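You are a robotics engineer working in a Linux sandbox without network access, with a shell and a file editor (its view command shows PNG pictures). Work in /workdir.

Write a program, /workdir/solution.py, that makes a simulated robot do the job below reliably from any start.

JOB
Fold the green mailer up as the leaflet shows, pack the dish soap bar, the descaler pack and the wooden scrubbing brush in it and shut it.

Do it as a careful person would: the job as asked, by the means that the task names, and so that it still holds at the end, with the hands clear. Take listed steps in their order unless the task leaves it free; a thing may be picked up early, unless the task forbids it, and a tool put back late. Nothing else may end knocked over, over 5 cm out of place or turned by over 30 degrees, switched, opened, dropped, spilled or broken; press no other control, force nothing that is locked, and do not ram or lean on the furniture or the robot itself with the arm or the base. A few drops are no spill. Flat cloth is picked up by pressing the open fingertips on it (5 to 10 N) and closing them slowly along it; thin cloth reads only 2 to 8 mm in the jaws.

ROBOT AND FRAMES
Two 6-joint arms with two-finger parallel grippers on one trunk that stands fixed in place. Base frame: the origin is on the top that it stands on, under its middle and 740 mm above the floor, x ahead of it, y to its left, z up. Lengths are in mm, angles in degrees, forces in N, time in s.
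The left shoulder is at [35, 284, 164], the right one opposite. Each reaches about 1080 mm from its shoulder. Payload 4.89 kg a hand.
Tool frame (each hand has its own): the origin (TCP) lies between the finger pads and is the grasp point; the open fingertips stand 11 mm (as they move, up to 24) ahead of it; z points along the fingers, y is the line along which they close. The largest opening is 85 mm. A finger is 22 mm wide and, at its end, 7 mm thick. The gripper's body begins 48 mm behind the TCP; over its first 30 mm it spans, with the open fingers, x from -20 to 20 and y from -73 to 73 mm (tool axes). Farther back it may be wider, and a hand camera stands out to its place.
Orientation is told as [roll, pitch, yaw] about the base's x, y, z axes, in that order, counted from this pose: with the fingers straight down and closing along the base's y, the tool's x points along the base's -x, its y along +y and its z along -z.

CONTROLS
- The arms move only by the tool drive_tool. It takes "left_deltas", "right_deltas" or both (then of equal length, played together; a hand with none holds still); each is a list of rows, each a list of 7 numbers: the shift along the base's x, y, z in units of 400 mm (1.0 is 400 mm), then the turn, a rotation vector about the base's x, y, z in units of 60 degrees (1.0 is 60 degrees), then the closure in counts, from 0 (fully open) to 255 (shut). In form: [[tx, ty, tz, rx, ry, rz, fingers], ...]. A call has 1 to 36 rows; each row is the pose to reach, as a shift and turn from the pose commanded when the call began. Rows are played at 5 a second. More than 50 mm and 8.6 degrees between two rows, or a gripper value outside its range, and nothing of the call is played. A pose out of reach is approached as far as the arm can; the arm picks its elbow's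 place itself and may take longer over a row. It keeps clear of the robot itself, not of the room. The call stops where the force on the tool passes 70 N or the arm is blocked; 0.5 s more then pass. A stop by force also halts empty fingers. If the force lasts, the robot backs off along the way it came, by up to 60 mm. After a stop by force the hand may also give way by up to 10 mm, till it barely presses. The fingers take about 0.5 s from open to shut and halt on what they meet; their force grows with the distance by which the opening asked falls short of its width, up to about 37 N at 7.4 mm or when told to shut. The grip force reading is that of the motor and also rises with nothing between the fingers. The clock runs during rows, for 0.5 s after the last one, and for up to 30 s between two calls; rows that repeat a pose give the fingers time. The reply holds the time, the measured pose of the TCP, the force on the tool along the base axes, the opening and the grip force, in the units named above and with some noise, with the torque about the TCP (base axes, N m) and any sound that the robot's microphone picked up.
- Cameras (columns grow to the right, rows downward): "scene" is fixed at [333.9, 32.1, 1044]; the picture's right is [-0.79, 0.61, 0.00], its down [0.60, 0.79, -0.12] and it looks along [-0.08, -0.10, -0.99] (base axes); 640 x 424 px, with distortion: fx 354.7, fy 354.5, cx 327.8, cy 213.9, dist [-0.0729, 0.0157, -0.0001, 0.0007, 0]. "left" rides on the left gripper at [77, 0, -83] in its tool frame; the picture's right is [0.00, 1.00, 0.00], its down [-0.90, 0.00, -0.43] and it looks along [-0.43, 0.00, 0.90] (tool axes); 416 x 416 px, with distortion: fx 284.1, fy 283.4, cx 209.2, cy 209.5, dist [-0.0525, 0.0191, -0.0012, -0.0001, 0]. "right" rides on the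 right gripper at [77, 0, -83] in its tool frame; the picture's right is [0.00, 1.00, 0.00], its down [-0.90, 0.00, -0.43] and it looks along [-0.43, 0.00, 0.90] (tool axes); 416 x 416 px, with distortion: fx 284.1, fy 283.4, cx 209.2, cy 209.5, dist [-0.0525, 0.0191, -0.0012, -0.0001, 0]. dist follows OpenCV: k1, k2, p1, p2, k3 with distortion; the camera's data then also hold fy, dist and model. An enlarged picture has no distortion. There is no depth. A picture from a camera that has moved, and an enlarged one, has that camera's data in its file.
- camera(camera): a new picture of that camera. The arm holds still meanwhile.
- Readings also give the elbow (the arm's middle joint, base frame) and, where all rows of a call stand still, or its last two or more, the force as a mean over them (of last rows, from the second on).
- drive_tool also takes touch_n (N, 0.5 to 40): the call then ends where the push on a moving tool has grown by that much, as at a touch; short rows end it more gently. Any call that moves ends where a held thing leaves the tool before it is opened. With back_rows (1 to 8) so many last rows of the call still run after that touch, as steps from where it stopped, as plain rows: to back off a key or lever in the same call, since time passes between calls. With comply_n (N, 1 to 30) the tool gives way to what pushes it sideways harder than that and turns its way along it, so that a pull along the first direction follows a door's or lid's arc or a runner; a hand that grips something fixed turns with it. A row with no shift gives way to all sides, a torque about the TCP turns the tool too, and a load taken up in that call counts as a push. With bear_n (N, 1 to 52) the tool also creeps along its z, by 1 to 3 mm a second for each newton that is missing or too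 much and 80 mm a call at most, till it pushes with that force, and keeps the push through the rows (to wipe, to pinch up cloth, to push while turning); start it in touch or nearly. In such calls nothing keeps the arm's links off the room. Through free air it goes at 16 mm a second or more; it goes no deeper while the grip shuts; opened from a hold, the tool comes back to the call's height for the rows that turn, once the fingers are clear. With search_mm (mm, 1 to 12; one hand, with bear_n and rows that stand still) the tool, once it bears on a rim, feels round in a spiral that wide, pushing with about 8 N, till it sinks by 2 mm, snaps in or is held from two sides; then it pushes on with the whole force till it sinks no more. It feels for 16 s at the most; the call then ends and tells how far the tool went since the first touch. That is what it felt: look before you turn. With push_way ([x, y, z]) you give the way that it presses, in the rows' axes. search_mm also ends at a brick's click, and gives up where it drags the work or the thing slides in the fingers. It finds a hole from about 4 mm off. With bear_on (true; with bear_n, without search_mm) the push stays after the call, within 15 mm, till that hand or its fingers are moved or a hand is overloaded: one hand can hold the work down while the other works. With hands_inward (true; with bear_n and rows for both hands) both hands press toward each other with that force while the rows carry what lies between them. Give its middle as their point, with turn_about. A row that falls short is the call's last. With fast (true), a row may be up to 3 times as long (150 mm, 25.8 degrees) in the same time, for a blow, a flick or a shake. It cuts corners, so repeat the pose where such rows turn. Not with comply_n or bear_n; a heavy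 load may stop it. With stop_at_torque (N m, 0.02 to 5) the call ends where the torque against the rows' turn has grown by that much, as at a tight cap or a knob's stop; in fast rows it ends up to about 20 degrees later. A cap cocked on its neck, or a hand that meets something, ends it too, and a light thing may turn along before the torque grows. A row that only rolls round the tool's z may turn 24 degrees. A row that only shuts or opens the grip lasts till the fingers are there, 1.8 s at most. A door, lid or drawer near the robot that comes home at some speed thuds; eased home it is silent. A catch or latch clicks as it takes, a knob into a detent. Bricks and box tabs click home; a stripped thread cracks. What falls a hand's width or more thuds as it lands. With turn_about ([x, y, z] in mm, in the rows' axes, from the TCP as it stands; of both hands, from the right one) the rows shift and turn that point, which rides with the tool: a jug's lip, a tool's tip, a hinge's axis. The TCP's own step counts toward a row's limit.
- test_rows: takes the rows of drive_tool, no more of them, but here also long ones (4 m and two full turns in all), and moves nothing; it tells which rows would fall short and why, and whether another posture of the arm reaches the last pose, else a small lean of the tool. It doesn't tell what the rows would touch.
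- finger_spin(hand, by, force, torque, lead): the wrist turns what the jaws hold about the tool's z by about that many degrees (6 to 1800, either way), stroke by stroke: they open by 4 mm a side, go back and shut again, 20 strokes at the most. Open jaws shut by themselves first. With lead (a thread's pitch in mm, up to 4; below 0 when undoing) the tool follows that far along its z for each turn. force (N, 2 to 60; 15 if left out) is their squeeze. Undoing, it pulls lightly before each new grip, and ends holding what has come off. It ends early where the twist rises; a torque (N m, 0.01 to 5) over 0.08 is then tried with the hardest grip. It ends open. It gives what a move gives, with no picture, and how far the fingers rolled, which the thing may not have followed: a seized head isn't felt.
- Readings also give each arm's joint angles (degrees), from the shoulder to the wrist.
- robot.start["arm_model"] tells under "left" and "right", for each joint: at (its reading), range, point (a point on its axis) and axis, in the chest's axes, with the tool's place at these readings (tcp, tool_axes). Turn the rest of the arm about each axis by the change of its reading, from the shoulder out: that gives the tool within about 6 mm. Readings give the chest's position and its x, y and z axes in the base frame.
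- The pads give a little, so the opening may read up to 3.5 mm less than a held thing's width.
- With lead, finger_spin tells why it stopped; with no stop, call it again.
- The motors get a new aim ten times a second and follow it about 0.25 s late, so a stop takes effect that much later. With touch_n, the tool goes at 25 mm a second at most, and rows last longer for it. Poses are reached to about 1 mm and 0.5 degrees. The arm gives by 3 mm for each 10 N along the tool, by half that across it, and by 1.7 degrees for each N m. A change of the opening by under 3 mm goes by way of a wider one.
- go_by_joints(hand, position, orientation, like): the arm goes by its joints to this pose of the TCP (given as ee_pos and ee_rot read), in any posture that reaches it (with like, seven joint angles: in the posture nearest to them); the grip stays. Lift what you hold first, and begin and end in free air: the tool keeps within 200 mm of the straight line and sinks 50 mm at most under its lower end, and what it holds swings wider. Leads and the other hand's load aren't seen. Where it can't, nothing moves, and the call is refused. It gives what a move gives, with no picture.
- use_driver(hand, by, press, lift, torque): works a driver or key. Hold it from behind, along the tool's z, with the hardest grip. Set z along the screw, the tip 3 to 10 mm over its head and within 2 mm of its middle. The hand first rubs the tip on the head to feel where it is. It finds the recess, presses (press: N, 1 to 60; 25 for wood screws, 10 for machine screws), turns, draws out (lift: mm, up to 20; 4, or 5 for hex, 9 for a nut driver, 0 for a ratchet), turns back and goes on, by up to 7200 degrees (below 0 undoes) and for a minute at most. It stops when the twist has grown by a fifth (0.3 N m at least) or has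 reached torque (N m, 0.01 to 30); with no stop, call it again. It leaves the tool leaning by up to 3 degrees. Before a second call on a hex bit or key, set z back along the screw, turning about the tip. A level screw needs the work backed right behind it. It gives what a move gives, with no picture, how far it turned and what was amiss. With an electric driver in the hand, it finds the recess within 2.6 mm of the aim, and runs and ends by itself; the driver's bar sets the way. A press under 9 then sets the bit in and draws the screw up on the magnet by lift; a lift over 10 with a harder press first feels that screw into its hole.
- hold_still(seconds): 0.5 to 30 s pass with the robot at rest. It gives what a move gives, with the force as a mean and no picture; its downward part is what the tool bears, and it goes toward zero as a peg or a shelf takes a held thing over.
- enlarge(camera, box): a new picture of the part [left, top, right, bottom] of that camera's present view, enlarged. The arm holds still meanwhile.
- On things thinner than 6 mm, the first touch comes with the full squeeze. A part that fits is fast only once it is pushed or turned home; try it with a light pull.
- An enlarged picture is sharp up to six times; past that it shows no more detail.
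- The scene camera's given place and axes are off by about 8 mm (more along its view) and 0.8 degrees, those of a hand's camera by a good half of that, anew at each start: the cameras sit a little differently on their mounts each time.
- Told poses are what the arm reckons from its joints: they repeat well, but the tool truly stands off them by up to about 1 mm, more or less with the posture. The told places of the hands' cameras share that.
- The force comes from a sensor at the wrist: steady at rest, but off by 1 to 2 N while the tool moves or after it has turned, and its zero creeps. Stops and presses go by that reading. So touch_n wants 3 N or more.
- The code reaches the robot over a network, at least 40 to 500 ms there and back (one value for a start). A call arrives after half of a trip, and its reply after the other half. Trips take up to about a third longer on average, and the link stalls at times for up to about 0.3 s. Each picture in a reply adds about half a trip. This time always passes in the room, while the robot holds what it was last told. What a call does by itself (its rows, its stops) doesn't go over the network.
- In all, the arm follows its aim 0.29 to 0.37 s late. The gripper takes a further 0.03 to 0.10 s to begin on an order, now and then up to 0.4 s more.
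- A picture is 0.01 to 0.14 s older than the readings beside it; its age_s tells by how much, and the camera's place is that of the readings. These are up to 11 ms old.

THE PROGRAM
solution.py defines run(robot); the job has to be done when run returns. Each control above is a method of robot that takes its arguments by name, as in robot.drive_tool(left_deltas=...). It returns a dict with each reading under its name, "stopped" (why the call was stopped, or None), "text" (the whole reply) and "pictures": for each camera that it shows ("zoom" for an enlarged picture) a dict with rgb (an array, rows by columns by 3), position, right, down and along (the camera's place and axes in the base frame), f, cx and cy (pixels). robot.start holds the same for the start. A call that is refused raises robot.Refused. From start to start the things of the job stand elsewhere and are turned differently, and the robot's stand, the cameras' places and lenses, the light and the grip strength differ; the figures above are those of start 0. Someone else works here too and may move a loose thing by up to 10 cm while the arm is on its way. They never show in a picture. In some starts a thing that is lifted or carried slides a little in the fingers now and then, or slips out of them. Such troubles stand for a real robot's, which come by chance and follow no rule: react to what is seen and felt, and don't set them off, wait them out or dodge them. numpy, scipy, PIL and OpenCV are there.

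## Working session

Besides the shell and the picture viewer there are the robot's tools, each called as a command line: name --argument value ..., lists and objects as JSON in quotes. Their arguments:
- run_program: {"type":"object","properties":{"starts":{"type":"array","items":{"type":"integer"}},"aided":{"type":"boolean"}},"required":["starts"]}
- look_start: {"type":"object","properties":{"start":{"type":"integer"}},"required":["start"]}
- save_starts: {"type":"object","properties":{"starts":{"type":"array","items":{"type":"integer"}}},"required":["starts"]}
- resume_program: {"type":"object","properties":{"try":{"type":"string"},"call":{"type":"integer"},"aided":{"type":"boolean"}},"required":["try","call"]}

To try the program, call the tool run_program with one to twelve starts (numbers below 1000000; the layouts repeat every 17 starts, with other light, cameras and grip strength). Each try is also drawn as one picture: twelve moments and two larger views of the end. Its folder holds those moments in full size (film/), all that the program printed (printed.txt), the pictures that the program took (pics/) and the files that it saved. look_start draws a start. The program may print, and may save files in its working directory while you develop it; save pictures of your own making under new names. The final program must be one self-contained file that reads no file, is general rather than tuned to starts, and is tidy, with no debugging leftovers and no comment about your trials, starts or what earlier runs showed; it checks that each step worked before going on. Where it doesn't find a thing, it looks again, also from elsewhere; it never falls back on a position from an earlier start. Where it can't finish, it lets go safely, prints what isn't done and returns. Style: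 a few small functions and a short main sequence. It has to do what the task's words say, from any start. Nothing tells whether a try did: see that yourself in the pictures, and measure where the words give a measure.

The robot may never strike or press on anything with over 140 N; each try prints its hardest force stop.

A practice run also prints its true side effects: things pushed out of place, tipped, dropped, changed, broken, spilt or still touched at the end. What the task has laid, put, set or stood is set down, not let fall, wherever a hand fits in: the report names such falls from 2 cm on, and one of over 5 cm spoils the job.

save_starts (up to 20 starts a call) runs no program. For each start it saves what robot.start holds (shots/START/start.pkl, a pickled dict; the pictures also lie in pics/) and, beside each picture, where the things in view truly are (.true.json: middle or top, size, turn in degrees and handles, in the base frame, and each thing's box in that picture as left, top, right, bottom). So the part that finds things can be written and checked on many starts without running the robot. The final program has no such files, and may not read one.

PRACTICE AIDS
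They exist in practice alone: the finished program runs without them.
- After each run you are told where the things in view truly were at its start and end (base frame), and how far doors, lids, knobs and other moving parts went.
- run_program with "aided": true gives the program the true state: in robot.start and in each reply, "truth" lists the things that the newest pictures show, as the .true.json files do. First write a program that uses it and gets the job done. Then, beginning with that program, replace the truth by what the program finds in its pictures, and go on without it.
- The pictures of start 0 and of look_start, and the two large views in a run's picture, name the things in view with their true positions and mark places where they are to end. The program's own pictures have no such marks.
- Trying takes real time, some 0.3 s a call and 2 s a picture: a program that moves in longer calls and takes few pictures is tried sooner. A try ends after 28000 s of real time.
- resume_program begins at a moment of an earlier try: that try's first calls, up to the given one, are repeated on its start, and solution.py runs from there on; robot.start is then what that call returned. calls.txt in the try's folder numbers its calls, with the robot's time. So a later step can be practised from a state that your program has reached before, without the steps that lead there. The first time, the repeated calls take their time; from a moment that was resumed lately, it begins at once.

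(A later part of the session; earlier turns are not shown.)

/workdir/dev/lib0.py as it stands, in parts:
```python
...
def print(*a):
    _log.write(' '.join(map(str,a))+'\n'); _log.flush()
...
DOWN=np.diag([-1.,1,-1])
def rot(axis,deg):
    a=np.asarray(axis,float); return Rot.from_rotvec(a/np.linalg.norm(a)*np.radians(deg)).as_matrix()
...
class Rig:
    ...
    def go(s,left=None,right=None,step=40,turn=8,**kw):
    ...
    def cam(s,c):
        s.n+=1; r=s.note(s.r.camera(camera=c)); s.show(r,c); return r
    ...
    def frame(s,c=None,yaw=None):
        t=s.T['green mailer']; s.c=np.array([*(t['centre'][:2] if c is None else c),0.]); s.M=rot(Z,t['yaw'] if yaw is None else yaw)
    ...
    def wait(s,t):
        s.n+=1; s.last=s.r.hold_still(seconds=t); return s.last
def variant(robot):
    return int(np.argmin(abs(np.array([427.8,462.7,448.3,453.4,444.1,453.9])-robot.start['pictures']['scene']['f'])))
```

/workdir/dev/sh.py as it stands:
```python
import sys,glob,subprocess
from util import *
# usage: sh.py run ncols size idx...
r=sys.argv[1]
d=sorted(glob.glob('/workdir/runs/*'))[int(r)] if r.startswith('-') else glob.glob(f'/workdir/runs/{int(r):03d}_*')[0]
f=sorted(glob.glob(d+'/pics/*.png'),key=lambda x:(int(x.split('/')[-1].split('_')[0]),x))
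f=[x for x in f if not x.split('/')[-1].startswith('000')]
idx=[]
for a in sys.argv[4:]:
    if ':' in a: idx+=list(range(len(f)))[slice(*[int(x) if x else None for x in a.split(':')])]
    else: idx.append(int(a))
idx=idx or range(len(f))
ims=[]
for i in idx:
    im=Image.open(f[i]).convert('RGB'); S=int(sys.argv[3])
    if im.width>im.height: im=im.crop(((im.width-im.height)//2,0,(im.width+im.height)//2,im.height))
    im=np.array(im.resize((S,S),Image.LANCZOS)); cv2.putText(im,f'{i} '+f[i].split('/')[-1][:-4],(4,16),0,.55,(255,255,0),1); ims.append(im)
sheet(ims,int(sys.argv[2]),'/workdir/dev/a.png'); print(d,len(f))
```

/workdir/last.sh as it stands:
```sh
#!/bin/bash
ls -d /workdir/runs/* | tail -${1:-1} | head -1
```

```bash
cd /workdir
sed -i 's/444.1,453.9\]/444.1,453.9,500.8]/' dev/lib0.py
cat > dev/e5.py <<'E'
def run(robot):
    V=variant(robot)
    g=Rig(robot); t=g.tip
    g.frame(*(((273,-127.7),81.1) if V<6 else ()))
    def arc(h,out,L,a,dn=-1.2):
        r=np.radians(a); out=np.array([*out,0.])
        return np.array([*h,1.5])+L*(out*np.cos(r)+Z*np.sin(r))+dn*(Z*np.cos(r)-out*np.sin(r))
    def setup(hh,hp,H,wh,wp,K,depth=-7):
        wp=np.array(wp)
        g.go(**{hh:[t((*hp,150),**H),t((*hp,14),**H)],wh:[t(wp+150*Z,**K),t(wp+20*Z,**K)]})
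        g.go(**{hh:[t((*hp,depth),**H)],wh:[t(wp,**K)]},step=5)
    def sweep(wh,f,stops,K,d=4):
        a0=stops[0]
        for a in stops[1:]:
            g.tag=f'a{a}'; g.go(**{wh:[t(f(b),**K) for b in np.linspace(a0,a,int(abs(a-a0)/d)+2)[1:]]}); a0=a
    def stay(wh,s):
        g.wait(s); g.tag=f'after{s}s'; g.go(**{wh:[(None,)]})
    if V in (0,5):
        K=dict(xdir=(0,-1,0) if V==0 else (0,1,0)); H=dict(lean=(30,15),xdir=(0,1,0))
        f=lambda a,I=5,dn=-1.2:arc((-55,-58.75),(0,-1),62.7-I,a,dn)-11*Y
        setup('left',(10,25),H,'right',f(0,-5),K)
        g.go(right=[t(f(0),**K)],step=3)
        sweep('right',f,[0,60,90,110,132],K)
        if V==0: stay('right',30)
        p=lambda a:f(a,8,-1.5)+(22*Y*0 if a<90 else 0)
        g.go(right=[t(f(132,-25,-10),**K),t(f(60,-25,-10),**K)]); stay('right',3)
        if V==5:
            g.go(right=[t(f(35,-25,-10),**K),t(p(35),**K)])
            for hold in (0,0,10,20):
                g.go(right=[t(p(a),**K) for a in range(40,91,10)]+[t(f(a,3,-1.5),**K) for a in range(100,131,10)])
                if hold: stay('right',hold)
                g.tag='rel'; g.go(right=[t(f(a,3,-1.5),**K) for a in range(120,34,-17)])
        else:
            q=lambda a:arc((-55,-58.75),(0,-1),50,a,1.5)+11*Y
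            g.go(right=[t(q(120)+40*Z,**K),t(q(120),**K)])
            for a in (70,55,35):
                sweep('right',q,[105,a,105],K,15)
    if V==1:
        K=dict(xdir=(-1,0,0)); H=dict(lean=(25,15),xdir=(0,1,0))
        f=lambda a,I=3,dn=-1.2:arc((-95,-85),(-1,0),54.5-I,a,dn)-11*X
        setup('left',(40,-20),H,'right',f(0,-5),K)
        g.go(right=[t(f(0),**K)],step=3)
        sweep('right',f,[0,60,90,120,140],K)
        g.tag='rel'; g.go(right=[t(f(120,-25,-10),**K),t(f(60,-25,-10),**K),t(f(30,-15),**K),t(f(30,8),**K)])
        p=lambda a:arc((-95,-85),(-1,0),54.5,a,-1.5)
        for top,hold in ((160,0),(175,0),(175,10)):
            g.tag=f'top{top}'; g.go(right=[t(f(a,8),**K) for a in range(40,91,10)]+[t(f(a,8),**K) for a in np.linspace(100,top,8)])
            if hold: stay('right',hold)
            g.tag='rel'; g.go(right=[t(f(a,8),**K) for a in np.linspace(top,40,8)])
    if V==2:
        K=dict(xdir=(0,1,0)); H=dict(lean=(0,0),xdir=(0,1,0),grip=0,reach=11)
        f=lambda a,I=3:arc((98,53.5-I-a/60+11),(1,0),120,a)
        setup('right',(-10,0),H,'left',f(0,-5),K)
        g.go(left=[t(f(0),**K)],step=3)
        sweep('left',f,[0,10,20,40,60,80],K)
        g.tag='rel'; g.go(left=[t(f(80,-15),**K)])
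    if V==3:
        K=dict(xdir=(0,1,0),lean=(6,0),grip=128,reach=22); H=dict(lean=(-10,0),xdir=(0,1,0))
        f=lambda a,I=4:arc((165,0),(1,0),64-I,a)+np.array([-21,0,2.7])
        setup('right',(-50,0),H,'left',f(0,-5),K)
        g.go(left=[t(f(0),**K)],step=3)
        sweep('left',f,[0,30,60,90,110,130,150],K)
        g.tag='rel'; g.go(left=[t(f(120,-25),**K)])
    if V==6:
        K=dict(xdir=(-1,0,0)); H=dict(lean=(0,-20),xdir=(0,-1,0),grip=0,reach=11)
        f=lambda a,I=3:arc((82.5-I-a/60+11,58.75),(0,1),195,a)
        setup('left',(0,-20),H,'right',f(0,-5),K,-4)
        g.go(right=[t(f(0),**K)],step=3)
        sweep('right',f,[0,10,20,30,45,60,80],K,3)
        g.tag='rel'; g.go(right=[t(f(80,-15),**K)])
    g.cam('scene')
E
cat dev/lib0.py dev/e5.py > solution.py
```

```text
(no output)
```

run_program --starts '[16,33,50,67,101,10]' --aided true

```text
start 16: the program ran to its end; ended at 73 s after 20 calls; force stops 0; side effects: parcel is still touched; picture: runs/008_start16/film.png
truly, at the start (base frame, mm): green mailer middle [273.0, -128.0, 2.0], turned 81.0 degrees; dish soap bar middle [120.0, 227.0, 18.0], turned -86.0 degrees; green mailer inside top [269.0, -127.0, 3.0], turned 81.0 degrees; descaler pack middle [264.0, 228.0, 18.0], turned -91.0 degrees; wooden scrubbing brush middle [192.0, 227.0, 19.0], turned -92.0 degrees; green mailer right front ear middle [380.0, -22.0, 2.0], turned to -0.0 degrees (shut 90.0, open 0.0); green mailer front wall middle [362.0, -142.0, 2.0], turned to 0.0 degrees (shut 90.0, open 0.0); green mailer right outer wall middle [293.0, 1.0, 2.0], turned to -0.0 degrees (shut 90.0, open 0.0); green mailer right wall top middle [299.0, 35.0, 2.0], turned to 0.0 degrees (shut 90.0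, open 0.0); green mailer right inner wall middle [304.0, 69.0, 2.0], turned to 0.0 degrees (shut 90.0, open 0.0); green mailer left front ear middle [342.0, -262.0, 2.0], turned to -0.0 degrees (shut 90.0, open 0.0)
truly, at the end (base frame, mm): green mailer middle [273.0, -129.0, 2.0], turned 81.0 degrees; dish soap bar middle [120.0, 227.0, 18.0], turned -86.0 degrees; green mailer inside top [269.0, -128.0, 3.0], turned 81.0 degrees; descaler pack middle [264.0, 228.0, 18.0], turned -91.0 degrees; green mailer back wall middle [183.0, -114.0, 2.0], turned to 0.0 degrees (shut 90.0, open 0.0); green mailer front wall middle [361.0, -143.0, 5.0], turned to 6.5 degrees (shut 90.0, open 0.0); green mailer left outer wall middle [251.0, -257.0, 2.0], turned to 0.0 degrees (shut 90.0, open 0.0); green mailer left front ear middle [341.0, -263.0, 5.0], turned to -0.0 degrees (shut 90.0, open 0.0); green mailer right outer wall middle [294.0, 0.0, 2.0], turned to 0.0 degrees (shut 90.0, open 0.0); green mailer right back ear middle [204.0, 5.0, 2.0], turned to 0.0 degrees (shut 90.0, open 0.0); green mailer left wall top middle [246.0, -291.0, 2.0], turned to -0.0 degrees (shut 90.0, open 0.0); green mailer right wall top middle [299.0, 34.0, 2.0], turned to -0.0 degrees (shut 90.0, open 0.0); green mailer lid middle [96.0, -100.0, 2.0], turned to -0.0 degrees (shut 90.0, open 0.0); green mailer right front ear middle [380.0, -24.0, 5.0], turned to -0.0 degrees (shut 90.0, open 0.0); green mailer left back ear middle [165.0, -234.0, 2.0], turned to 0.0 degrees (shut 90.0, open 0.0); green mailer left inner wall middle [240.0, -325.0, 2.0], turned to -0.0 degrees (shut 90.0, open 0.0)
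truly, parts that move: green mailer right front ear turns from 90 (shut) to 0 (open) degrees: -0 at the start, -0 to -0 on the way, -0 at the end; green mailer front wall turns from 90 (shut) to 0 (open) degrees: 0 at the start, 0 to 6.5 on the way, 6.5 at the end; green mailer right outer wall turns from 90 (shut) to 0 (open) degrees: -0 at the start, -0 to -0 on the way, 0 at the end; green mailer right wall top turns from 90 (shut) to 0 (open) degrees: 0 at the start, 0 to 0 on the way, -0 at the end; green mailer right inner wall turns from 90 (shut) to 0 (open) degrees: 0 at the start, 0 to 0 on the way, 0 at the end; green mailer left front ear turns from 90 (shut) to 0 (open) degrees: -0 at the start, -0 to -0 on the way, -0 at the end; green mailer back wall turns from 90 (shut) to 0 (open) degrees: -0 at the start, -0 to -0 on the way, 0 at the end; green mailer right back ear turns from 90 (shut) to 0 (open) degrees: 0 at the start, 0 to 0 on the way, 0 at the end

start 33: the program ran to its end; ended at 53 s after 17 calls; force stops 0; side effects: parcel is still touched; picture: runs/008_start33/film.png
truly, at the start (base frame, mm): green mailer middle [273.0, -128.0, 2.0], turned 81.0 degrees; dish soap bar middle [120.0, 227.0, 18.0], turned -86.0 degrees; green mailer inside top [269.0, -127.0, 3.0], turned 81.0 degrees; descaler pack middle [264.0, 228.0, 18.0], turned -91.0 degrees; wooden scrubbing brush middle [192.0, 227.0, 19.0], turned -92.0 degrees; green mailer front wall middle [362.0, -142.0, 2.0], turned to 0.0 degrees (shut 90.0, open 0.0); green mailer right front ear middle [380.0, -22.0, 2.0], turned to -0.0 degrees (shut 90.0, open 0.0); green mailer left front ear middle [342.0, -262.0, 2.0], turned to -0.0 degrees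 (shut 90.0, open 0.0); green mailer right outer wall middle [293.0, 1.0, 2.0], turned to -0.0 degrees (shut 90.0, open 0.0); green mailer right wall top middle [299.0, 35.0, 2.0], turned to 0.0 degrees (shut 90.0, open 0.0); green mailer right inner wall middle [304.0, 69.0, 2.0], turned to 0.0 degrees (shut 90.0, open 0.0); green mailer left outer wall middle [253.0, -256.0, 2.0], turned to -0.0 degrees (shut 90.0, open 0.0)
truly, at the end (base frame, mm): green mailer middle [273.0, -128.0, 2.0], turned 81.0 degrees; dish soap bar middle [120.0, 227.0, 18.0], turned -86.0 degrees; green mailer inside top [270.0, -128.0, 3.0], turned 81.0 degrees; descaler pack middle [264.0, 228.0, 18.0], turned -91.0 degrees; wooden scrubbing brush middle [192.0, 227.0, 19.0], turned -92.0 degrees; green mailer left front ear middle [348.0, -230.0, 27.0], turned to 103.6 degrees (shut 90.0, open 0.0); green mailer right outer wall middle [293.0, 0.0, 2.0], turned to 0.0 degrees (shut 90.0, open 0.0); green mailer front wall middle [363.0, -142.0, 2.0], turned to 0.0 degrees (shut 90.0, open 0.0); green mailer left outer wall middle [253.0, -257.0, 2.0], turned to 0.0 degrees (shut 90.0, open 0.0); green mailer left wall top middle [248.0, -291.0, 2.0], turned to -0.0 degrees (shut 90.0, open 0.0); green mailer right front ear middle [380.0, -22.0, 2.0], turned to 0.0 degrees (shut 90.0, open 0.0); green mailer left inner wall middle [243.0, -325.0, 2.0], turned to -0.0 degrees (shut 90.0, open 0.0); green mailer right wall top middle [299.0, 35.0, 2.0], turned to -0.0 degrees (shut 90.0, open 0.0); green mailer back wall middle [184.0, -114.0, 2.0], turned to 0.0 degrees (shut 90.0, open 0.0); green mailer right inner wall middle [304.0, 69.0, 2.0], turned to -0.0 degrees (shut 90.0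, open 0.0); green mailer left back ear middle [167.0, -234.0, 2.0], turned to 0.0 degrees (shut 90.0, open 0.0)
truly, parts that move: green mailer front wall turns from 90 (shut) to 0 (open) degrees: 0 at the start, 0 to 0 on the way, 0 at the end; green mailer right front ear turns from 90 (shut) to 0 (open) degrees: -0 at the start, -0 to -0 on the way, 0 at the end; green mailer left front ear turns from 90 (shut) to 0 (open) degrees: -0 at the start, -0 to 172 on the way, 103.6 at the end; green mailer right outer wall turns from 90 (shut) to 0 (open) degrees: -0 at the start, -0 to -0 on the way, 0 at the end; green mailer right wall top turns from 90 (shut) to 0 (open) degrees: 0 at the start, 0 to 0 on the way, -0 at the end; green mailer right inner wall turns from 90 (shut) to 0 (open) degrees: 0 at the start, 0 to 0 on the way, -0 at the end; green mailer left outer wall turns from 90 (shut) to 0 (open) degrees: -0 at the start, -0 to -0 on the way, 0 at the end; green mailer left wall top turns from 90 (shut) to 0 (open) degrees: 0 at the start, 0 to 0 on the way, -0 at the end

start 50: the program ran to its end; ended at 17 s after 10 calls; force stops 0; side effects: parcel is still touched; picture: runs/008_start50/film.png
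truly, at the start (base frame, mm): green mailer middle [273.0, -128.0, 2.0], turned 81.0 degrees; dish soap bar middle [120.0, 227.0, 18.0], turned -86.0 degrees; green mailer inside top [269.0, -127.0, 3.0], turned 81.0 degrees; descaler pack middle [264.0, 228.0, 18.0], turned -91.0 degrees; wooden scrubbing brush middle [192.0, 227.0, 19.0], turned -92.0 degrees; green mailer right front ear middle [380.0, -22.0, 2.0], turned to -0.0 degrees (shut 90.0, open 0.0); green mailer front wall middle [362.0, -142.0, 2.0], turned to 0.0 degrees (shut 90.0, open 0.0); green mailer left front ear middle [342.0, -261.0, 2.0], turned to -0.0 degrees (shut 90.0, open 0.0); green mailer right outer wall middle [293.0, 1.0, 2.0], turned to -0.0 degrees (shut 90.0, open 0.0); green mailer right wall top middle [299.0, 35.0, 2.0], turned to 0.0 degrees (shut 90.0, open 0.0)
truly, at the end (base frame, mm): green mailer middle [274.0, -128.0, 2.0], turned 81.0 degrees; dish soap bar middle [120.0, 227.0, 18.0], turned -86.0 degrees; green mailer inside top [270.0, -127.0, 3.0], turned 81.0 degrees; descaler pack middle [264.0, 228.0, 18.0], turned -91.0 degrees; green mailer back wall middle [184.0, -113.0, 2.0], turned to 0.0 degrees (shut 90.0, open 0.0); green mailer front wall middle [363.0, -142.0, 2.0], turned to 0.0 degrees (shut 90.0, open 0.0); green mailer left outer wall middle [253.0, -256.0, 2.0], turned to 0.0 degrees (shut 90.0, open 0.0); green mailer right outer wall middle [295.0, 1.0, 2.0], turned to 0.0 degrees (shut 90.0, open 0.0); green mailer right back ear middle [206.0, 6.0, 2.0], turned to 0.0 degrees (shut 90.0, open 0.0); green mailer left front ear middle [342.0, -262.0, 2.0], turned to 0.0 degrees (shut 90.0, open 0.0); green mailer left wall top middle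 [247.0, -290.0, 2.0], turned to -0.0 degrees (shut 90.0, open 0.0); green mailer right front ear middle [382.0, -22.0, 2.0], turned to 0.0 degrees (shut 90.0, open 0.0); green mailer right wall top middle [301.0, 35.0, 2.0], turned to 1.0 degrees (shut 90.0, open 0.0); green mailer lid middle [97.0, -99.0, 2.0], turned to -0.0 degrees (shut 90.0, open 0.0); green mailer right inner wall middle [306.0, 69.0, 3.0], turned to 1.1 degrees (shut 90.0, open 0.0); green mailer left inner wall middle [242.0, -324.0, 2.0], turned to -0.0 degrees (shut 90.0, open 0.0)
truly, parts that move: green mailer right front ear turns from 90 (shut) to 0 (open) degrees: -0 at the start, -0 to -0 on the way, 0 at the end; green mailer front wall turns from 90 (shut) to 0 (open) degrees: 0 at the start, 0 to 0 on the way, 0 at the end; green mailer left front ear turns from 90 (shut) to 0 (open) degrees: -0 at the start, -0 to -0 on the way, 0 at the end; green mailer right outer wall turns from 90 (shut) to 0 (open) degrees: -0 at the start, -0 to -0 on the way, 0 at the end; green mailer right wall top turns from 90 (shut) to 0 (open) degrees: 0 at the start, 0 to 1 on the way, 1 at the end; green mailer right inner wall turns from 90 (shut) to 0 (open) degrees: 0 at the start, 0 to 1.1 on the way, 1.1 at the end; green mailer back wall turns from 90 (shut) to 0 (open) degrees: -0 at the start, -0 to -0 on the way, 0 at the end; green mailer right back ear turns from 90 (shut) to 0 (open) degrees: 0 at the start, 0 to 0 on the way, 0 at the end

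start 67: the program ran to its end; ended at 20 s after 11 calls; force stops 0; side effects: parcel is still touched; picture: runs/008_start67/film.png
truly, at the start (base frame, mm): green mailer middle [273.0, -128.0, 2.0], turned 81.0 degrees; dish soap bar middle [120.0, 227.0, 18.0], turned -86.0 degrees; green mailer inside top [269.0, -127.0, 3.0], turned 81.0 degrees; descaler pack middle [264.0, 228.0, 18.0], turned -91.0 degrees; wooden scrubbing brush middle [192.0, 227.0, 19.0], turned -92.0 degrees; green mailer front wall middle [362.0, -142.0, 2.0], turned to 0.0 degrees (shut 90.0, open 0.0); green mailer right front ear middle [380.0, -22.0, 2.0], turned to -0.0 degrees (shut 90.0, open 0.0); green mailer left front ear middle [342.0, -261.0, 2.0], turned to -0.0 degrees (shut 90.0, open 0.0); green mailer right outer wall middle [293.0, 1.0, 2.0], turned to -0.0 degrees (shut 90.0, open 0.0); green mailer right wall top middle [299.0, 35.0, 2.0], turned to 0.0 degrees (shut 90.0, open 0.0); green mailer right inner wall middle [304.0, 69.0, 2.0], turned to 0.0 degrees (shut 90.0, open 0.0)
truly, at the end (base frame, mm): green mailer middle [273.0, -128.0, 2.0], turned 81.0 degrees; dish soap bar middle [120.0, 227.0, 18.0], turned -86.0 degrees; green mailer inside top [269.0, -127.0, 3.0], turned 81.0 degrees; wooden scrubbing brush middle [192.0, 227.0, 19.0], turned -92.0 degrees; green mailer left outer wall middle [253.0, -256.0, 2.0], turned to 0.0 degrees (shut 90.0, open 0.0); green mailer right inner wall middle [301.0, 46.0, 33.0], turned to 69.9 degrees (shut 90.0, open 0.0); green mailer right outer wall middle [294.0, 1.0, 2.0], turned to 0.9 degrees (shut 90.0, open 0.0); green mailer front wall middle [363.0, -142.0, 2.0],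 turned to 0.0 degrees (shut 90.0, open 0.0); green mailer back wall middle [184.0, -114.0, 2.0], turned to 0.0 degrees (shut 90.0, open 0.0); green mailer left wall top middle [248.0, -291.0, 2.0], turned to -0.0 degrees (shut 90.0, open 0.0); green mailer left front ear middle [343.0, -261.0, 2.0], turned to 0.0 degrees (shut 90.0, open 0.0); green mailer left back ear middle [167.0, -234.0, 2.0], turned to 0.0 degrees (shut 90.0, open 0.0); green mailer right wall top middle [299.0, 35.0, 3.0], turned to 3.7 degrees (shut 90.0, open 0.0); green mailer right front ear middle [380.0, -22.0, 2.0], turned to 0.0 degrees (shut 90.0, open 0.0); green mailer left inner wall middle [243.0, -325.0, 2.0], turned to -0.0 degrees (shut 90.0, open 0.0); green mailer lid middle [96.0, -100.0, 2.0], turned to -0.0 degrees (shut 90.0, open 0.0)
truly, parts that move: green mailer front wall turns from 90 (shut) to 0 (open) degrees: 0 at the start, 0 to 0 on the way, 0 at the end; green mailer right front ear turns from 90 (shut) to 0 (open) degrees: -0 at the start, -0 to -0 on the way, 0 at the end; green mailer left front ear turns from 90 (shut) to 0 (open) degrees: -0 at the start, -0 to -0 on the way, 0 at the end; green mailer right outer wall turns from 90 (shut) to 0 (open) degrees: -0 at the start, -0 to 2.4 on the way, 0.9 at the end; green mailer right wall top turns from 90 (shut) to 0 (open) degrees: 0 at the start, 0 to 15.9 on the way, 3.7 at the end; green mailer right inner wall turns from 90 (shut) to 0 (open) degrees: 0 at the start, 0 to 138.8 on the way, 69.9 at the end; green mailer left outer wall turns from 90 (shut) to 0 (open) degrees: -0 at the start, -0 to -0 on the way, 0 at the end; green mailer back wall turns from 90 (shut) to 0 (open) degrees: -0 at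 the start, -0 to -0 on the way, 0 at the end

start 101: the program ran to its end; ended at 80 s after 24 calls; force stops 0; side effects: parcel is still touched; picture: runs/008_start101/film.png
truly, at the start (base frame, mm): green mailer middle [273.0, -128.0, 2.0], turned 81.0 degrees; dish soap bar middle [120.0, 227.0, 18.0], turned -86.0 degrees; green mailer inside top [269.0, -127.0, 3.0], turned 81.0 degrees; descaler pack middle [264.0, 228.0, 18.0], turned -91.0 degrees; wooden scrubbing brush middle [192.0, 227.0, 19.0], turned -92.0 degrees; green mailer front wall middle [362.0, -142.0, 2.0], turned to 0.0 degrees (shut 90.0, open 0.0); green mailer right front ear middle [380.0, -22.0, 2.0], turned to -0.0 degrees (shut 90.0, open 0.0); green mailer left front ear middle [342.0, -262.0, 2.0], turned to -0.0 degrees (shut 90.0, open 0.0); green mailer right outer wall middle [293.0, 1.0, 2.0], turned to -0.0 degrees (shut 90.0, open 0.0); green mailer right wall top middle [299.0, 35.0, 2.0], turned to 0.0 degrees (shut 90.0, open 0.0); bread board middle [192.0, 227.0, 5.0], turned -89.0 degrees; green mailer left outer wall middle [253.0, -256.0, 2.0], turned to -0.0 degrees (shut 90.0, open 0.0); green mailer right inner wall middle [304.0, 69.0, 2.0], turned to 0.0 degrees (shut 90.0, open 0.0); green mailer left wall top middle [247.0, -291.0, 2.0], turned to 0.0 degrees (shut 90.0, open 0.0)
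truly, at the end (base frame, mm): green mailer middle [272.0, -129.0, 2.0], turned 81.0 degrees; green mailer inside top [269.0, -128.0, 3.0], turned 81.0 degrees; descaler pack middle [264.0, 228.0, 18.0], turned -91.0 degrees; wooden scrubbing brush middle [192.0, 227.0, 19.0], turned -92.0 degrees; green mailer back wall middle [183.0, -114.0, 2.0], turned to 0.0 degrees (shut 90.0, open 0.0); green mailer front wall middle [338.0, -140.0, 32.0], turned to 76.1 degrees (shut 90.0, open 0.0); green mailer left front ear middle [318.0, -259.0, 31.0], turned to 0.0 degrees (shut 90.0, open 0.0); green mailer right outer wall middle [294.0, -1.0, 2.0], turned to 0.0 degrees (shut 90.0, open 0.0); green mailer right back ear middle [204.0, 5.0, 2.0], turned to 0.0 degrees (shut 90.0, open 0.0); green mailer right front ear middle [358.0, -20.0, 31.0], turned to 0.0 degrees (shut 90.0, open 0.0); green mailer right wall top middle [299.0, 34.0, 2.0], turned to -0.0 degrees (shut 90.0, open 0.0); green mailer lid middle [95.0, -100.0, 2.0], turned to -0.0 degrees (shut 90.0, open 0.0); green mailer left outer wall middle [251.0, -257.0, 2.0], turned to 0.0 degrees (shut 90.0, open 0.0); green mailer left back ear middle [165.0, -234.0, 2.0], turned to 0.0 degrees (shut 90.0, open 0.0); green mailer left wall top middle [246.0, -291.0, 2.0], turned to -0.0 degrees (shut 90.0, open 0.0); green mailer right inner wall middle [305.0, 68.0, 2.0], turned to -0.0 degrees (shut 90.0, open 0.0)
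truly, parts that move: green mailer front wall turns from 90 (shut) to 0 (open) degrees: 0 at the start, 0 to 129.3 on the way, 76.1 at the end; green mailer right front ear turns from 90 (shut) to 0 (open) degrees: -0 at the start, -0 to -0 on the way, 0 at the end; green mailer left front ear turns from 90 (shut) to 0 (open) degrees: -0 at the start, -0 to -0 on the way, 0 at the end; green mailer right outer wall turns from 90 (shut) to 0 (open) degrees: -0 at the start, -0 to -0 on the way, 0 at the end; green mailer right wall top turns from 90 (shut) to 0 (open) degrees: 0 at the start, 0 to 0 on the way, -0 at the end; green mailer left outer wall turns from 90 (shut) to 0 (open) degrees: -0 at the start, -0 to -0 on the way, 0 at the end; green mailer right inner wall turns from 90 (shut) to 0 (open) degrees: 0 at the start, 0 to 0 on the way, -0 at the end; green mailer left wall top turns from 90 (shut) to 0 (open) degrees: 0 at the start, 0 to 0 on the way, -0 at the end

start 10: the program ran to its end; ended at 21 s after 11 calls; force stops 0; side effects: none; picture: runs/008_start10/film.png
truly, at the start (base frame, mm): green mailer middle [276.0, -243.0, 2.0], turned 88.0 degrees; dish soap bar middle [136.0, 128.0, 18.0], turned -13.0 degrees; green mailer inside top [272.0, -243.0, 3.0], turned 88.0 degrees; descaler pack middle [175.0, 267.0, 18.0], turned -18.0 degrees; wooden scrubbing brush middle [156.0, 198.0, 19.0], turned -19.0 degrees; green mailer left front ear middle [360.0, -368.0, 2.0], turned to -0.0 degrees (shut 90.0, open 0.0); green mailer front wall middle [367.0, -247.0, 2.0], turned to 0.0 degrees (shut 90.0, open 0.0)
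truly, at the end (base frame, mm): green mailer middle [276.0, -243.0, 2.0], turned 88.0 degrees; dish soap bar middle [136.0, 128.0, 18.0], turned -13.0 degrees; green mailer inside top [272.0, -243.0, 3.0], turned 88.0 degrees; descaler pack middle [175.0, 267.0, 18.0], turned -18.0 degrees; wooden scrubbing brush middle [156.0, 198.0, 19.0], turned -19.0 degrees; green mailer right front ear middle [371.0, -126.0, 2.0], turned to -0.0 degrees (shut 90.0, open 0.0); green mailer right outer wall middle [282.0, -113.0, 2.0], turned to -0.0 degrees (shut 90.0, open 0.0); green mailer right wall top middle [283.0, -78.0, 2.0], turned to 0.0 degrees (shut 90.0, open 0.0); green mailer front wall middle [367.0, -247.0, 2.0], turned to 0.0 degrees (shut 90.0, open 0.0); green mailer right inner wall middle [285.0, -44.0, 2.0], turned to 0.0 degrees (shut 90.0, open 0.0); green mailer right back ear middle [193.0, -118.0, 2.0], turned to 0.0 degrees (shut 90.0, open 0.0); green mailer back wall middle [186.0, -239.0, 2.0], turned to -0.0 degrees (shut 90.0, open 0.0); green mailer left front ear middle [360.0, -368.0, 2.0], turned to -0.0 degrees (shut 90.0, open 0.0); green mailer left outer wall middle [271.0, -373.0, 2.0], turned to -0.0 degrees (shut 90.0, open 0.0); green mailer right lid wing middle [101.0, -125.0, 2.0], turned to 0.0 degrees (shut 90.0, open 0.0); green mailer lid middle [97.0, -235.0, 2.0], turned to -0.0 degrees (shut 90.0, open 0.0)
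truly, parts that move: green mailer left front ear turns from 90 (shut) to 0 (open) degrees: -0 at the start, -0 to -0 on the way, -0 at the end; green mailer front wall turns from 90 (shut) to 0 (open) degrees: 0 at the start, 0 to 0 on the way, 0 at the end; green mailer right lid wing turns from 90 (shut) to 0 (open) degrees: 0 at the start, 0 to 0 on the way, 0 at the end; green mailer lid turns from 90 (shut) to 0 (open) degrees: -0 at the start, -0 to -0 on the way, -0 at the end; green mailer right front ear turns from 90 (shut) to 0 (open) degrees: -0 at the start, -0 to -0 on the way, -0 at the end; green mailer tuck flap turns from 90 (shut) to 0 (open) degrees: -0 at the start, -0 to -0 on the way, -0 at the end; green mailer right back ear turns from 90 (shut) to 0 (open) degrees: 0 at the start, 0 to 0 on the way, 0 at the end; green mailer back wall turns from 90 (shut) to 0 (open) degrees: -0 at the start, -0 to -0 on the way, -0 at the end
```

```bash
cd /workdir; for i in 6 5 4 3 2 1; do ./last.sh $i; tail -n +4 $(./last.sh $i)/log.txt | sed 's/box.*,81,0//; s/gap.0.0//'; done
```

```text
/workdir/runs/008_start10
#2  l err [106.5 -61.8 181.3] 47.8 FL [-2.4  0.  11.1] FR [ 2.6 -1.5  3.6] gap 85.1 
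#2  r err [-29.9 -69.9 138.2] 9.2 FL [-2.4  0.  11.1] FR [ 2.6 -1.5  3.6]  box[276, -243, 2],88,0
#3  r err [-29.4 -69.6 138.1] 9.2 FL [-1.9  0.1 11. ] FR [ 2.7 -1.9  3.3]  box[276, -243, 2],88,0
#4 a10 r err [-30.2 -69.3 137.6] 9.2 FL [-2.5  0.2 11.5] FR [ 2.6 -1.3  2.8]  box[276, -243, 2],88,0
#5 a20 r err [-30.2 -69.6 137.6] 9.2 FL [-2.3  0.3 10.6] FR [ 2.6 -1.1  2.6]  box[276, -243, 2],88,0
#6 a30 r err [-29.2 -69.3 137.8] 9.2 FL [-2.5  0.1 11.1] FR [ 2.3 -1.1  2.6]  box[276, -243, 2],88,0
#7 a45 r err [-30.  -69.1 137.6] 9.2 FL [-2.3  0.4 11. ] FR [ 2.  -0.6  3.4]  box[276, -243, 2],88,0
#8 a60 r err [-29.8 -69.8 138. ] 9.2 FL [-2.4  0.5 11.3] FR [ 2.8 -1.4  3. ]  box[276, -243, 2],88,0
#9 a80 r err [-29.9 -69.4 138. ] 9.1 FL [-2.1  0.3 11.6] FR [ 2.4 -1.1  3.2]  box[276, -243, 2],88,0
#10 rel r err [-29.7 -69.7 138. ] 9.2 FL [-2.3  0.  11.3] FR [ 2.5 -1.3  3.4]  box[276, -243, 2],88,0
#11 cam scene: box[276, -243, 2],88,0
/workdir/runs/008_start101
#2  r err [-0.3  0.4  0.4] 0.2 FL [ 2.8  2.1 29. ] FR [0.3 0.  0.3]  
#3  r err [-0.3 -4.8  1.8] 1.0 FL [ 2.9  2.6 28.8] FR [ -2.8 -12.1  -0.1]   FW1
#4 a60 r err [-0.3 -3.1  3. ] 0.7 FL [ 5.3  4.4 29.6] FR [-1.6 -8.5  5.6]   FW57
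#5 a90 r err [ 0.  -2.5  4.7] 0.5 FL [ 5.7  4.6 30. ] FR [-1.4 -4.5 11.2]   FW85
#6 a110 r err [ 0.2 -0.5  5.8] 0.2 FL [ 5.6  4.2 30.1] FR [-2.1  1.  16.9]   FW105
#7 a132 r err [0.3 0.4 5.4] 0.4 FL [ 5.1  4.1 29.9] FR [ 0.1 -2.6  3.6]   FW129
#8 a132 r err [ 0.5 -0.  -0.1] 0.2 FL [ 4.6  4.6 29.7] FR [ 0.  -0.3  0.4]   FW65
#10 after3s r err [0.5 0.  0. ] 0.2 FL [ 4.6  4.3 29.6] FR [-0.  -0.4 -0.1]   FW65
#11 after3s r err [ 0.   0.4 -0.1] 0.2 FL [ 3.1  2.6 29.5] FR [-0.1 -0.6  0.2]   FW65
#12 after3s r err [-0.1 -0.5  0.6] 0.3 FL [ 2.6  1.5 29.8] FR [-0.3 -3.2  1.5]   FW129
#13 rel r err [ 0.2 -0.4 -0.1] 0.2 FL [ 2.7  2.  29.7] FR [-0.1 -0.   0.4]   FW68
#14 rel r err [ 0.1 -0.1  1. ] 0.4 FL [ 3.   2.  29.9] FR [-0.1 -3.3  0.5]   FW129
#15 rel r err [0.6 0.1 0.4] 0.2 FL [ 3.   2.2 29.6] FR [-0.2 -0.7  0.4]   FW70
#16 rel r err [-0.1  0.1  0.5] 0.4 FL [ 2.4  1.6 29.8] FR [ 1.1 -2.4  1.4]   FW129
#18 after10s r err [-0.2 -0.2  0.8] 0.2 FL [ 2.5  1.8 29.6] FR [-0.8 -2.1  0.9]   FW129
#19 rel r err [ 0.3 -0.2  0.1] 0.2 FL [ 2.4  1.8 29.6] FR [-0.3 -0.   0.7]   FW76
#20 rel r err [ 0.5 -0.2  0.6] 0.4 FL [ 2.7  1.5 29.6] FR [ 1.  -2.5  1.6]   FW129
#22 after20s r err [ 0.2 -0.1  0.6] 0.3 FL [ 1.8  1.5 29.5] FR [ 0.  -2.1  2.2]   FW129
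#23 rel r err [0.2 0.1 0.1] 0.2 FL [ 1.9  1.6 29.2] FR [0.1 0.3 0.8]   FW76
#24 cam scene:  FW76
/workdir/runs/008_start16
#2  r err [-0.2 -0.7 -0.5] 0.2 FL [ 4.1 -0.1 29.8] FR [-0.2 -7.   1.2]  
#3  r err [-0.7 -4.3  1.5] 0.9 FL [ 3.3  0.3 30. ] FR [ -2.6 -19.1   0.3]   FW2
#4 a60 r err [-0.1  0.   0. ] 0.1 FL [ 3.6  1.1 30.5] FR [-0.4 -7.4  0. ]   FW6
#5 a90 r err [ 0.2 -0.3  0.1] 0.1 FL [ 3.5  0.9 30.2] FR [-0.4 -7.2  0.2]   FW6
#6 a110 r err [-0.2 -0.4  0.2] 0.1 FL [ 3.2  0.9 30.3] FR [-0.4 -7.3  0.6]   FW6
#7 a132 r err [ 0.4 -0.4  0.2] 0.1 FL [ 3.3  1.1 30.4] FR [-0.8 -7.2  0.6]   FW6
#9 after30s r err [ 0.3 -0.4  0.2] 0.1 FL [ 3.5 -0.2 30.2] FR [-0.6 -7.1  0.5]   FW6
#10 after30s r err [-0.1  0.1 -0.3] 0.2 FL [ 3.4  0.7 29.8] FR [-1.1 -6.6  0.2]   FW6
#12 after3s r err [-0.2  0.2 -0.3] 0.1 FL [ 3.5  0.  29.9] FR [-0.6 -6.7  0.7]   FW6
#13 after3s r err [0.2 0.2 0.1] 0.1 FL [ 3.2 -0.7 29.6] FR [-0.6 -6.8  0.6]   FW6
#14 a70 r err [-0.3  0.  -0.6] 0.1 FL [ 2.8 -0.1 29.9] FR [-0.7 -6.7  0.4]   FW6
#15 a105 r err [ 0.1 -0.3  0.3] 0.1 FL [ 2.9 -0.3 30. ] FR [-0.6 -7.6  0.6]   FW6
#16 a55 r err [ 0.1 -0.4 -0.1] 0.1 FL [ 2.7 -0.1 29.6] FR [-0.2 -6.3  0.9]   FW6
#17 a105 r err [-0.2 -0.6  0.5] 0.1 FL [ 3.3 -0.4 29.8] FR [-0.5 -7.6  0.4]   FW6
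#18 a35 r err [ 0.3 -0.2 -0.2] 0.1 FL [ 2.8 -0.3 29.4] FR [-0.3 -6.6  0.8]   FW6
#19 a105 r err [ 0.  -0.2 -0.1] 0.1 FL [ 2.8 -0.4 29.3] FR [-0.6 -7.7  0.6]   FW6
#20 cam scene:  FW6
/workdir/runs/008_start33
#2  r err [ 0.3  0.6 -0.1] 0.2 FL [ 3.6  4.7 32. ] FR [-0.3 -1.9  0.1]  
#3  r err [-3.3  0.1  0.2] 0.7 FL [ 3.9  5.  31.8] FR [-12.5  -2.9  -0.1]  
#4 a60 r err [-1.2 -0.4  2.7] 0.3 FL [ 3.5  4.6 31.9] FR [-6.1 -0.9  7.3]   LFE60
#5 a90 r err [ 0.5 -0.2  2.9] 0.3 FL [ 3.7  4.7 31.7] FR [-1.9 -1.3  7.5]   LFE90
#6 a120 r err [ 1.4 -0.3  2.9] 0.4 FL [ 3.1  4.2 31.5] FR [ 1.9 -2.7  6.6]   LFE119
#7 a140 r err [0.4 0.3 0.5] 0.2 FL [ 3.6  4.3 31.7] FR [-1.7 -1.8  0.7]   LFE140
#8 rel r err [0.6 0.6 0.3] 0.2 FL [ 3.2  4.5 31.5] FR [-0.7 -2.4 -0.1]   LFE71
#9 top160 r err [0.1 0.1 0.8] 0.2 FL [ 3.2  3.9 31.5] FR [-0.8 -2.   0.3]   LFE160
#10 rel r err [-0.   0.3 -0.4] 0.2 FL [ 3.7  3.8 31.4] FR [-0.1 -2.2  0.1]   LFE83
#11 top175 r err [-0.3  0.5  2.3] 0.2 FL [ 3.3  3.7 31.7] FR [-5.4  0.1  8.8]   LFE172
#12 rel r err [-0.2  0.3  0.1] 0.2 FL [ 3.2  3.8 31.4] FR [-0.9 -2.5  0.1]   LFE92
#13 top175 r err [-0.2 -0.   2.5] 0.2 FL [ 3.1  3.7 31. ] FR [-3.8 -1.6  8.4]   LFE172
#15 after10s r err [-0.2 -0.1  2.5] 0.2 FL [ 3.2  4.  31.3] FR [-3.6 -1.8  8.4]   LFE172
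#16 rel r err [0.2 0.8 0.1] 0.2 FL [ 2.9  4.1 31.9] FR [ 0.1 -2.   0. ]   LFE104
#17 cam scene:  LFE104
/workdir/runs/008_start50
#2  r err [0.3 0.1 9.2] 0.3 FL [-0.4 -0.1  0.5] FR [-5.4  6.1 27.2] gap 85.6 
#3  l err [ 0.2  1.4 -0.1] 0.3 FL [-0.9  3.2  0.7] FR [-3.9  5.2 28. ]  
#4 a10 l err [-0.2  0.8  0.5] 0.1 FL [-0.2 -0.3 -0.1] FR [-3.9  4.3 27. ]   RIW1 RWT1
#5 a20 l err [-0.2  0.1  0.3] 0.1 FL [-0.4 -0.6 -0.7] FR [-3.7  4.7 27.3]   RIW1 RWT1
#6 a40 l err [-0.   0.1 -0.3] 0.1 FL [-0.3 -0.  -0.7] FR [-3.4  4.5 27.6]   RIW1 RWT1
#7 a60 l err [-0.4  0.3 -0.1] 0.1 FL [-0.1 -0.3 -0.2] FR [-3.5  4.6 27.2]   RIW1 RWT1
#8 a80 l err [-0.6  0.6  0.4] 0.1 FL [-0.1 -0.2 -0.1] FR [-3.4  4.2 27. ]   RIW1 RWT1
#9 rel l err [0.  0.1 0.2] 0.1 FL [-0.7 -0.7  0. ] FR [-3.5  4.1 27.4]   RWT1
#10 cam scene:  RIW1 RWT1
/workdir/runs/008_start67
#2  r err [-0.4 -0.1  9.2] 0.3 FL [0.3 0.4 0.3] FR [-3.9  6.6 29.7]  
#3  l err [ 2.6 -0.3  0. ] 0.6 FL [9.9 0.2 0.2] FR [-4.3  6.4 29.6] gap 43.6 
#4 a30 l err [ 1.9 -0.1  0.4] 0.6 FL [ 7.3 -0.1  1.6] FR [-4.3  6.4 29.6] gap 43.2  RIW14 RWT14
#5 a60 l err [ 1.1 -0.1  1.5] 0.6 FL [5.2 0.7 4.2] FR [-4.3  6.2 29.3] gap 43.2  RIW43 RWT16
#6 a90 l err [ 0.3 -0.   0.1] 0.3 FL [ 2.1 -0.9  1.4] FR [-4.3  5.9 29.2] gap 42.8  RIW78 RWT14
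#7 a110 l err [0.6 0.  0.1] 0.2 FL [1.5 0.  1.5] FR [-4.1  5.9 29.2] gap 42.4  RIW97 ROW1 RWT13
#8 a130 l err [0.4 0.1 0.3] 0.2 FL [ 1.6 -0.3  0.6] FR [-4.   5.5 29.1] gap 42.4  RIW117 ROW2 RWT13
#9 a150 l err [-0.3 -0.1  0.3] 0.1 FL [ 1.1 -0.8  1.4] FR [-4.   5.6 29.4] gap 42.4  RIW139 ROW2 RWT12
#10 rel l err [ 0.2  0.2 -0.2] 0.1 FL [ 0.5 -0.7 -0.8] FR [-3.8  5.2 29. ] gap 42.4  RIW70 ROW1 RWT4
#11 cam scene:  RIW70 ROW1 RWT4
```

```bash
cd /workdir
cat > dev/kin.py <<'E'
import numpy as np
MIR=np.diag([1.,-1,1])
def ik(hand,p,R):
    """returns q(6), capsules in base frame; None if out of reach"""
    m=MIR if hand=='left' else np.eye(3)
    p=m@p; x=m@R[:,0]; z=m@R[:,2]
    B=np.array([60,-420,164.]); W=p-242*z-B
    d=np.hypot(W[0],W[1])
    if d<135: return None
    q1=np.arctan2(W[1],W[0])-np.arcsin(134/d)
    r=np.array([np.cos(q1),np.sin(q1),0]); l=np.array([-r[1],r[0],0]); Z=np.array([0,0,1.])
    d5=np.cross(z,l); d5/=np.linalg.norm(d5)
    P=W-100*d5; a,b=P@r,P[2]
    c=(a*a+b*b-425**2-392**2)/(2*425*392)
    if abs(c)>1: return None
    q4=np.arccos(c); q2=np.arctan2(a,b)-np.arctan2(392*np.sin(q4),425+392*np.cos(q4))
    q5=q2+q4+np.pi/2-np.arctan2(d5@r,d5[2])
    q6=np.arccos(z@l)
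    q7=np.arctan2(np.cross(-d5,x)@z,-d5@x)
    up=r*np.sin(q2)+Z*np.cos(q2); E=B+425*up; fo=r*np.sin(q2+q4)+Z*np.cos(q2+q4); W1=E+7*l+392*fo; W2=W1+127*l; W3=W2+100*d5
    caps={'base':(B-100*Z,B+20*Z,60),'shoulder':(B+38*l,B+158*l,60),'upper':(B+138*l,B+138*l+400*up,50),'elbow':(E+27*l,E+147*l,55),'fore':(E+7*l+10*fo,W1-2*fo,38),
      'w1':(W1-20*l,W1+120*l,40),'w2':(W2-10*d5,W3+10*d5,40),'w3':(W3-20*z,W3+70*z,40)}
    return np.degrees([q1,q2,q4,q5,q6,q7]),{k:(m@a,m@b,r) for k,(a,b,r) in caps.items()}
LO=np.array([-170,-95,2,-66,-170,-175]);HI=np.array([170,112,164,273,170,175])
def gripcaps(p,R,grip):
    o=1-grip/255; gap=42.5*o; tip=np.interp(o,[0,.5,1],[24,22,11]); T=lambda x,y,h:p+R@np.array([x,y,-h])
    c={'body':(T(0,0,90),T(0,0,140),38),'cam':(T(82,0,98),T(82,0,99),21),'box':(T(40,0,92),T(40,0,110),20)}
    k1=(np.interp(o,[0,.5,1],[22,43,66]),np.interp(o,[0,.5,1],[26,28,40])); k2=(np.interp(o,[0,.5,1],[55,61,62]),np.interp(o,[0,.5,1],[62,74,87]))
    for s in (-1,1):
        c[f'fin{s}']=(T(0,s*(gap+5),8-tip),T(0,s*(gap+7),42-tip),9); c[f'link{s}']=(T(0,s*k1[0],k1[1]),T(0,s*k2[0],k2[1]),10)
    return c
def segd(a,b,c,d):
    u=b-a;v=d-c;w=a-c;A=u@u;B=u@v;C=v@v;D=u@w;E=v@w;den=A*C-B*B
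    s=min(1,max(0,(B*E-C*D)/den)) if den>1e-9 else 0
    t=(B*s+E)/C
    if t<0: t=0;s=min(1,max(0,-D/A))
    elif t>1: t=1;s=min(1,max(0,(B-D)/A))
    return np.linalg.norm(w+s*u-t*v)
def capd(A,B):
    return min((segd(a[0],a[1],b[0],b[1])-a[2]-b[2],k+'/'+j) for k,a in A.items() for j,b in B.items())
POLE={'pole':(np.array([0,0,0.]),np.array([0,0,900.]),25)}
def arm(hand,p,R,grip=255):
    r=ik(hand,p,R)
    if r is None: return None
    q,c=r; c.update(gripcaps(p,R,grip)); return q,c
def selfd(c):
    near={k:c[k] for k in ('base','shoulder','upper')}; far={k:v for k,v in c.items() if k not in ('base','shoulder','upper','elbow','fore')}
    return min(capd(near,far),capd({k:c[k] for k in ('base','shoulder')},{'fore':c['fore']}))
if __name__=='__main__':
    from scipy.spatial.transform import Rotation as Rot
    D=np.diag([-1.,1,-1])
    print(ik('right',np.array([300.1,-127.7,259.4]),Rot.from_euler('xyz',[.1,19.7,0],degrees=True).as_matrix()@D)[0],[24.2, -9.3, 0.0, 108.8, 81.5, 81.9, 23.0])
    print(ik('left',np.array([541.1, 377.8, 247.5]),D)[0],[-11.1, -2.0, 0.0, 106.7, 104.7, 90.0, -11.1])
E
python3 dev/kin.py
cat > dev/e6.py <<'E'
import pickle
def run(robot):
    g=Rig(robot); rng=np.random.default_rng(1); out=[]
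    g.go(left=[([420,200,150],DOWN,255)],right=[([420,-200,150],DOWN,255)])
    def rR(m):
        a=rng.uniform(0,6.3); return rot([np.cos(a),np.sin(a),0],rng.uniform(0,m))@rot(Z,rng.uniform(-110,110))@DOWN
    for i in range(150):
        k=i%3
        if k==0:
            a=rng.uniform(0,1.6); T={'right':(np.array([60+130*np.cos(a),-420+130*np.sin(a),rng.uniform(30,200)]),rR(35))}
        elif k==1: T={'right':(np.array([rng.uniform(-30,120),rng.uniform(-100,350),rng.uniform(30,300)]),rR(35))}
        else:
            c=np.array([rng.uniform(250,400),rng.uniform(-150,0),40]); T={'right':(c+rng.normal(0,15,3),rR(35)),'left':(c+rng.normal(0,15,3)+Z*rng.uniform(0,100),rR(35))}
        a={};P={}
        for h,(q,S) in T.items():
            p,R=g.cmd[h]; rv=Rot.from_matrix(S@R.T).as_rotvec()
            a[h+'_deltas']=[[*map(float,(q-p)*j/36/400),*map(float,np.degrees(rv)*j/36/60),255] for j in range(1,37)]
            P[h]=[(p+(q-p)*j/36,Rot.from_rotvec(rv*j/36).as_matrix()@R) for j in range(1,37)]
        r=robot.test_rows(**a); out.append((P,r))
    pickle.dump(out,open('tests.pkl','wb'))
E
cat dev/lib0.py dev/e6.py > solution.py
```

```text
[ 24.25057771  -9.26721278 108.84878041  81.54138823  81.94951606
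  22.98792206] [24.2, -9.3, 0.0, 108.8, 81.5, 81.9, 23.0]
[-11.09594115  -2.05616552 106.7188816  104.66271608  90.
 -11.09594115] [-11.1, -2.0, 0.0, 106.7, 104.7, 90.0, -11.1]
```

run_program --starts '[4]'

```text
start 4: the program ran to its end; ended at 31 s after 151 calls; force stops 0; side effects: none; picture: runs/009_start4/film.png
truly, at the start (base frame, mm): green mailer middle [96.0, -198.0, 2.0], turned 57.0 degrees; dish soap bar middle [207.0, 333.0, 18.0], turned -165.0 degrees; green mailer inside top [92.0, -195.0, 3.0], turned 57.0 degrees; descaler pack middle [237.0, 191.0, 18.0], turned -170.0 degrees; wooden scrubbing brush middle [222.0, 262.0, 19.0], turned -171.0 degrees
truly, at the end (base frame, mm): green mailer middle [96.0, -198.0, 2.0], turned 57.0 degrees; dish soap bar middle [207.0, 333.0, 18.0], turned -165.0 degrees; green mailer inside top [92.0, -195.0, 3.0], turned 57.0 degrees; descaler pack middle [237.0, 191.0, 18.0], turned -170.0 degrees; green mailer right front ear middle [236.0, -145.0, 2.0], turned to -0.0 degrees (shut 90.0, open 0.0); bread board middle [222.0, 262.0, 5.0], turned -168.0 degrees; green mailer front wall middle [171.0, -247.0, 2.0], turned to 0.0 degrees (shut 90.0, open 0.0); green mailer right wall top middle [186.0, -59.0, 2.0], turned to 0.0 degrees (shut 90.0, open 0.0); green mailer right inner wall middle [204.0, -31.0, 2.0], turned to 0.0 degrees (shut 90.0, open 0.0); green mailer right outer wall middle [167.0, -89.0, 2.0], turned to -0.0 degrees (shut 90.0, open 0.0); green mailer left front ear middle [104.0, -348.0, 2.0], turned to -0.0 degrees (shut 90.0, open 0.0); green mailer right back ear middle [87.0, -47.0, 2.0], turned to 0.0 degrees (shut 90.0, open 0.0); green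 mailer back wall middle [20.0, -148.0, 2.0], turned to -0.0 degrees (shut 90.0, open 0.0); green mailer left outer wall middle [25.0, -307.0, 2.0], turned to -0.0 degrees (shut 90.0, open 0.0)
truly, parts that move: green mailer right front ear turns from 90 (shut) to 0 (open) degrees: -0 at the start, -0 to -0 on the way, -0 at the end; green mailer front wall turns from 90 (shut) to 0 (open) degrees: 0 at the start, 0 to 0 on the way, 0 at the end; green mailer right wall top turns from 90 (shut) to 0 (open) degrees: 0 at the start, 0 to 0 on the way, 0 at the end; green mailer right inner wall turns from 90 (shut) to 0 (open) degrees: 0 at the start, 0 to 0 on the way, 0 at the end; green mailer right outer wall turns from 90 (shut) to 0 (open) degrees: -0 at the start, -0 to -0 on the way, -0 at the end; green mailer left front ear turns from 90 (shut) to 0 (open) degrees: -0 at the start, -0 to -0 on the way, -0 at the end; green mailer right back ear turns from 90 (shut) to 0 (open) degrees: 0 at the start, 0 to 0 on the way, 0 at the end; green mailer back wall turns from 90 (shut) to 0 (open) degrees: -0 at the start, -0 to -0 on the way, -0 at the end
```

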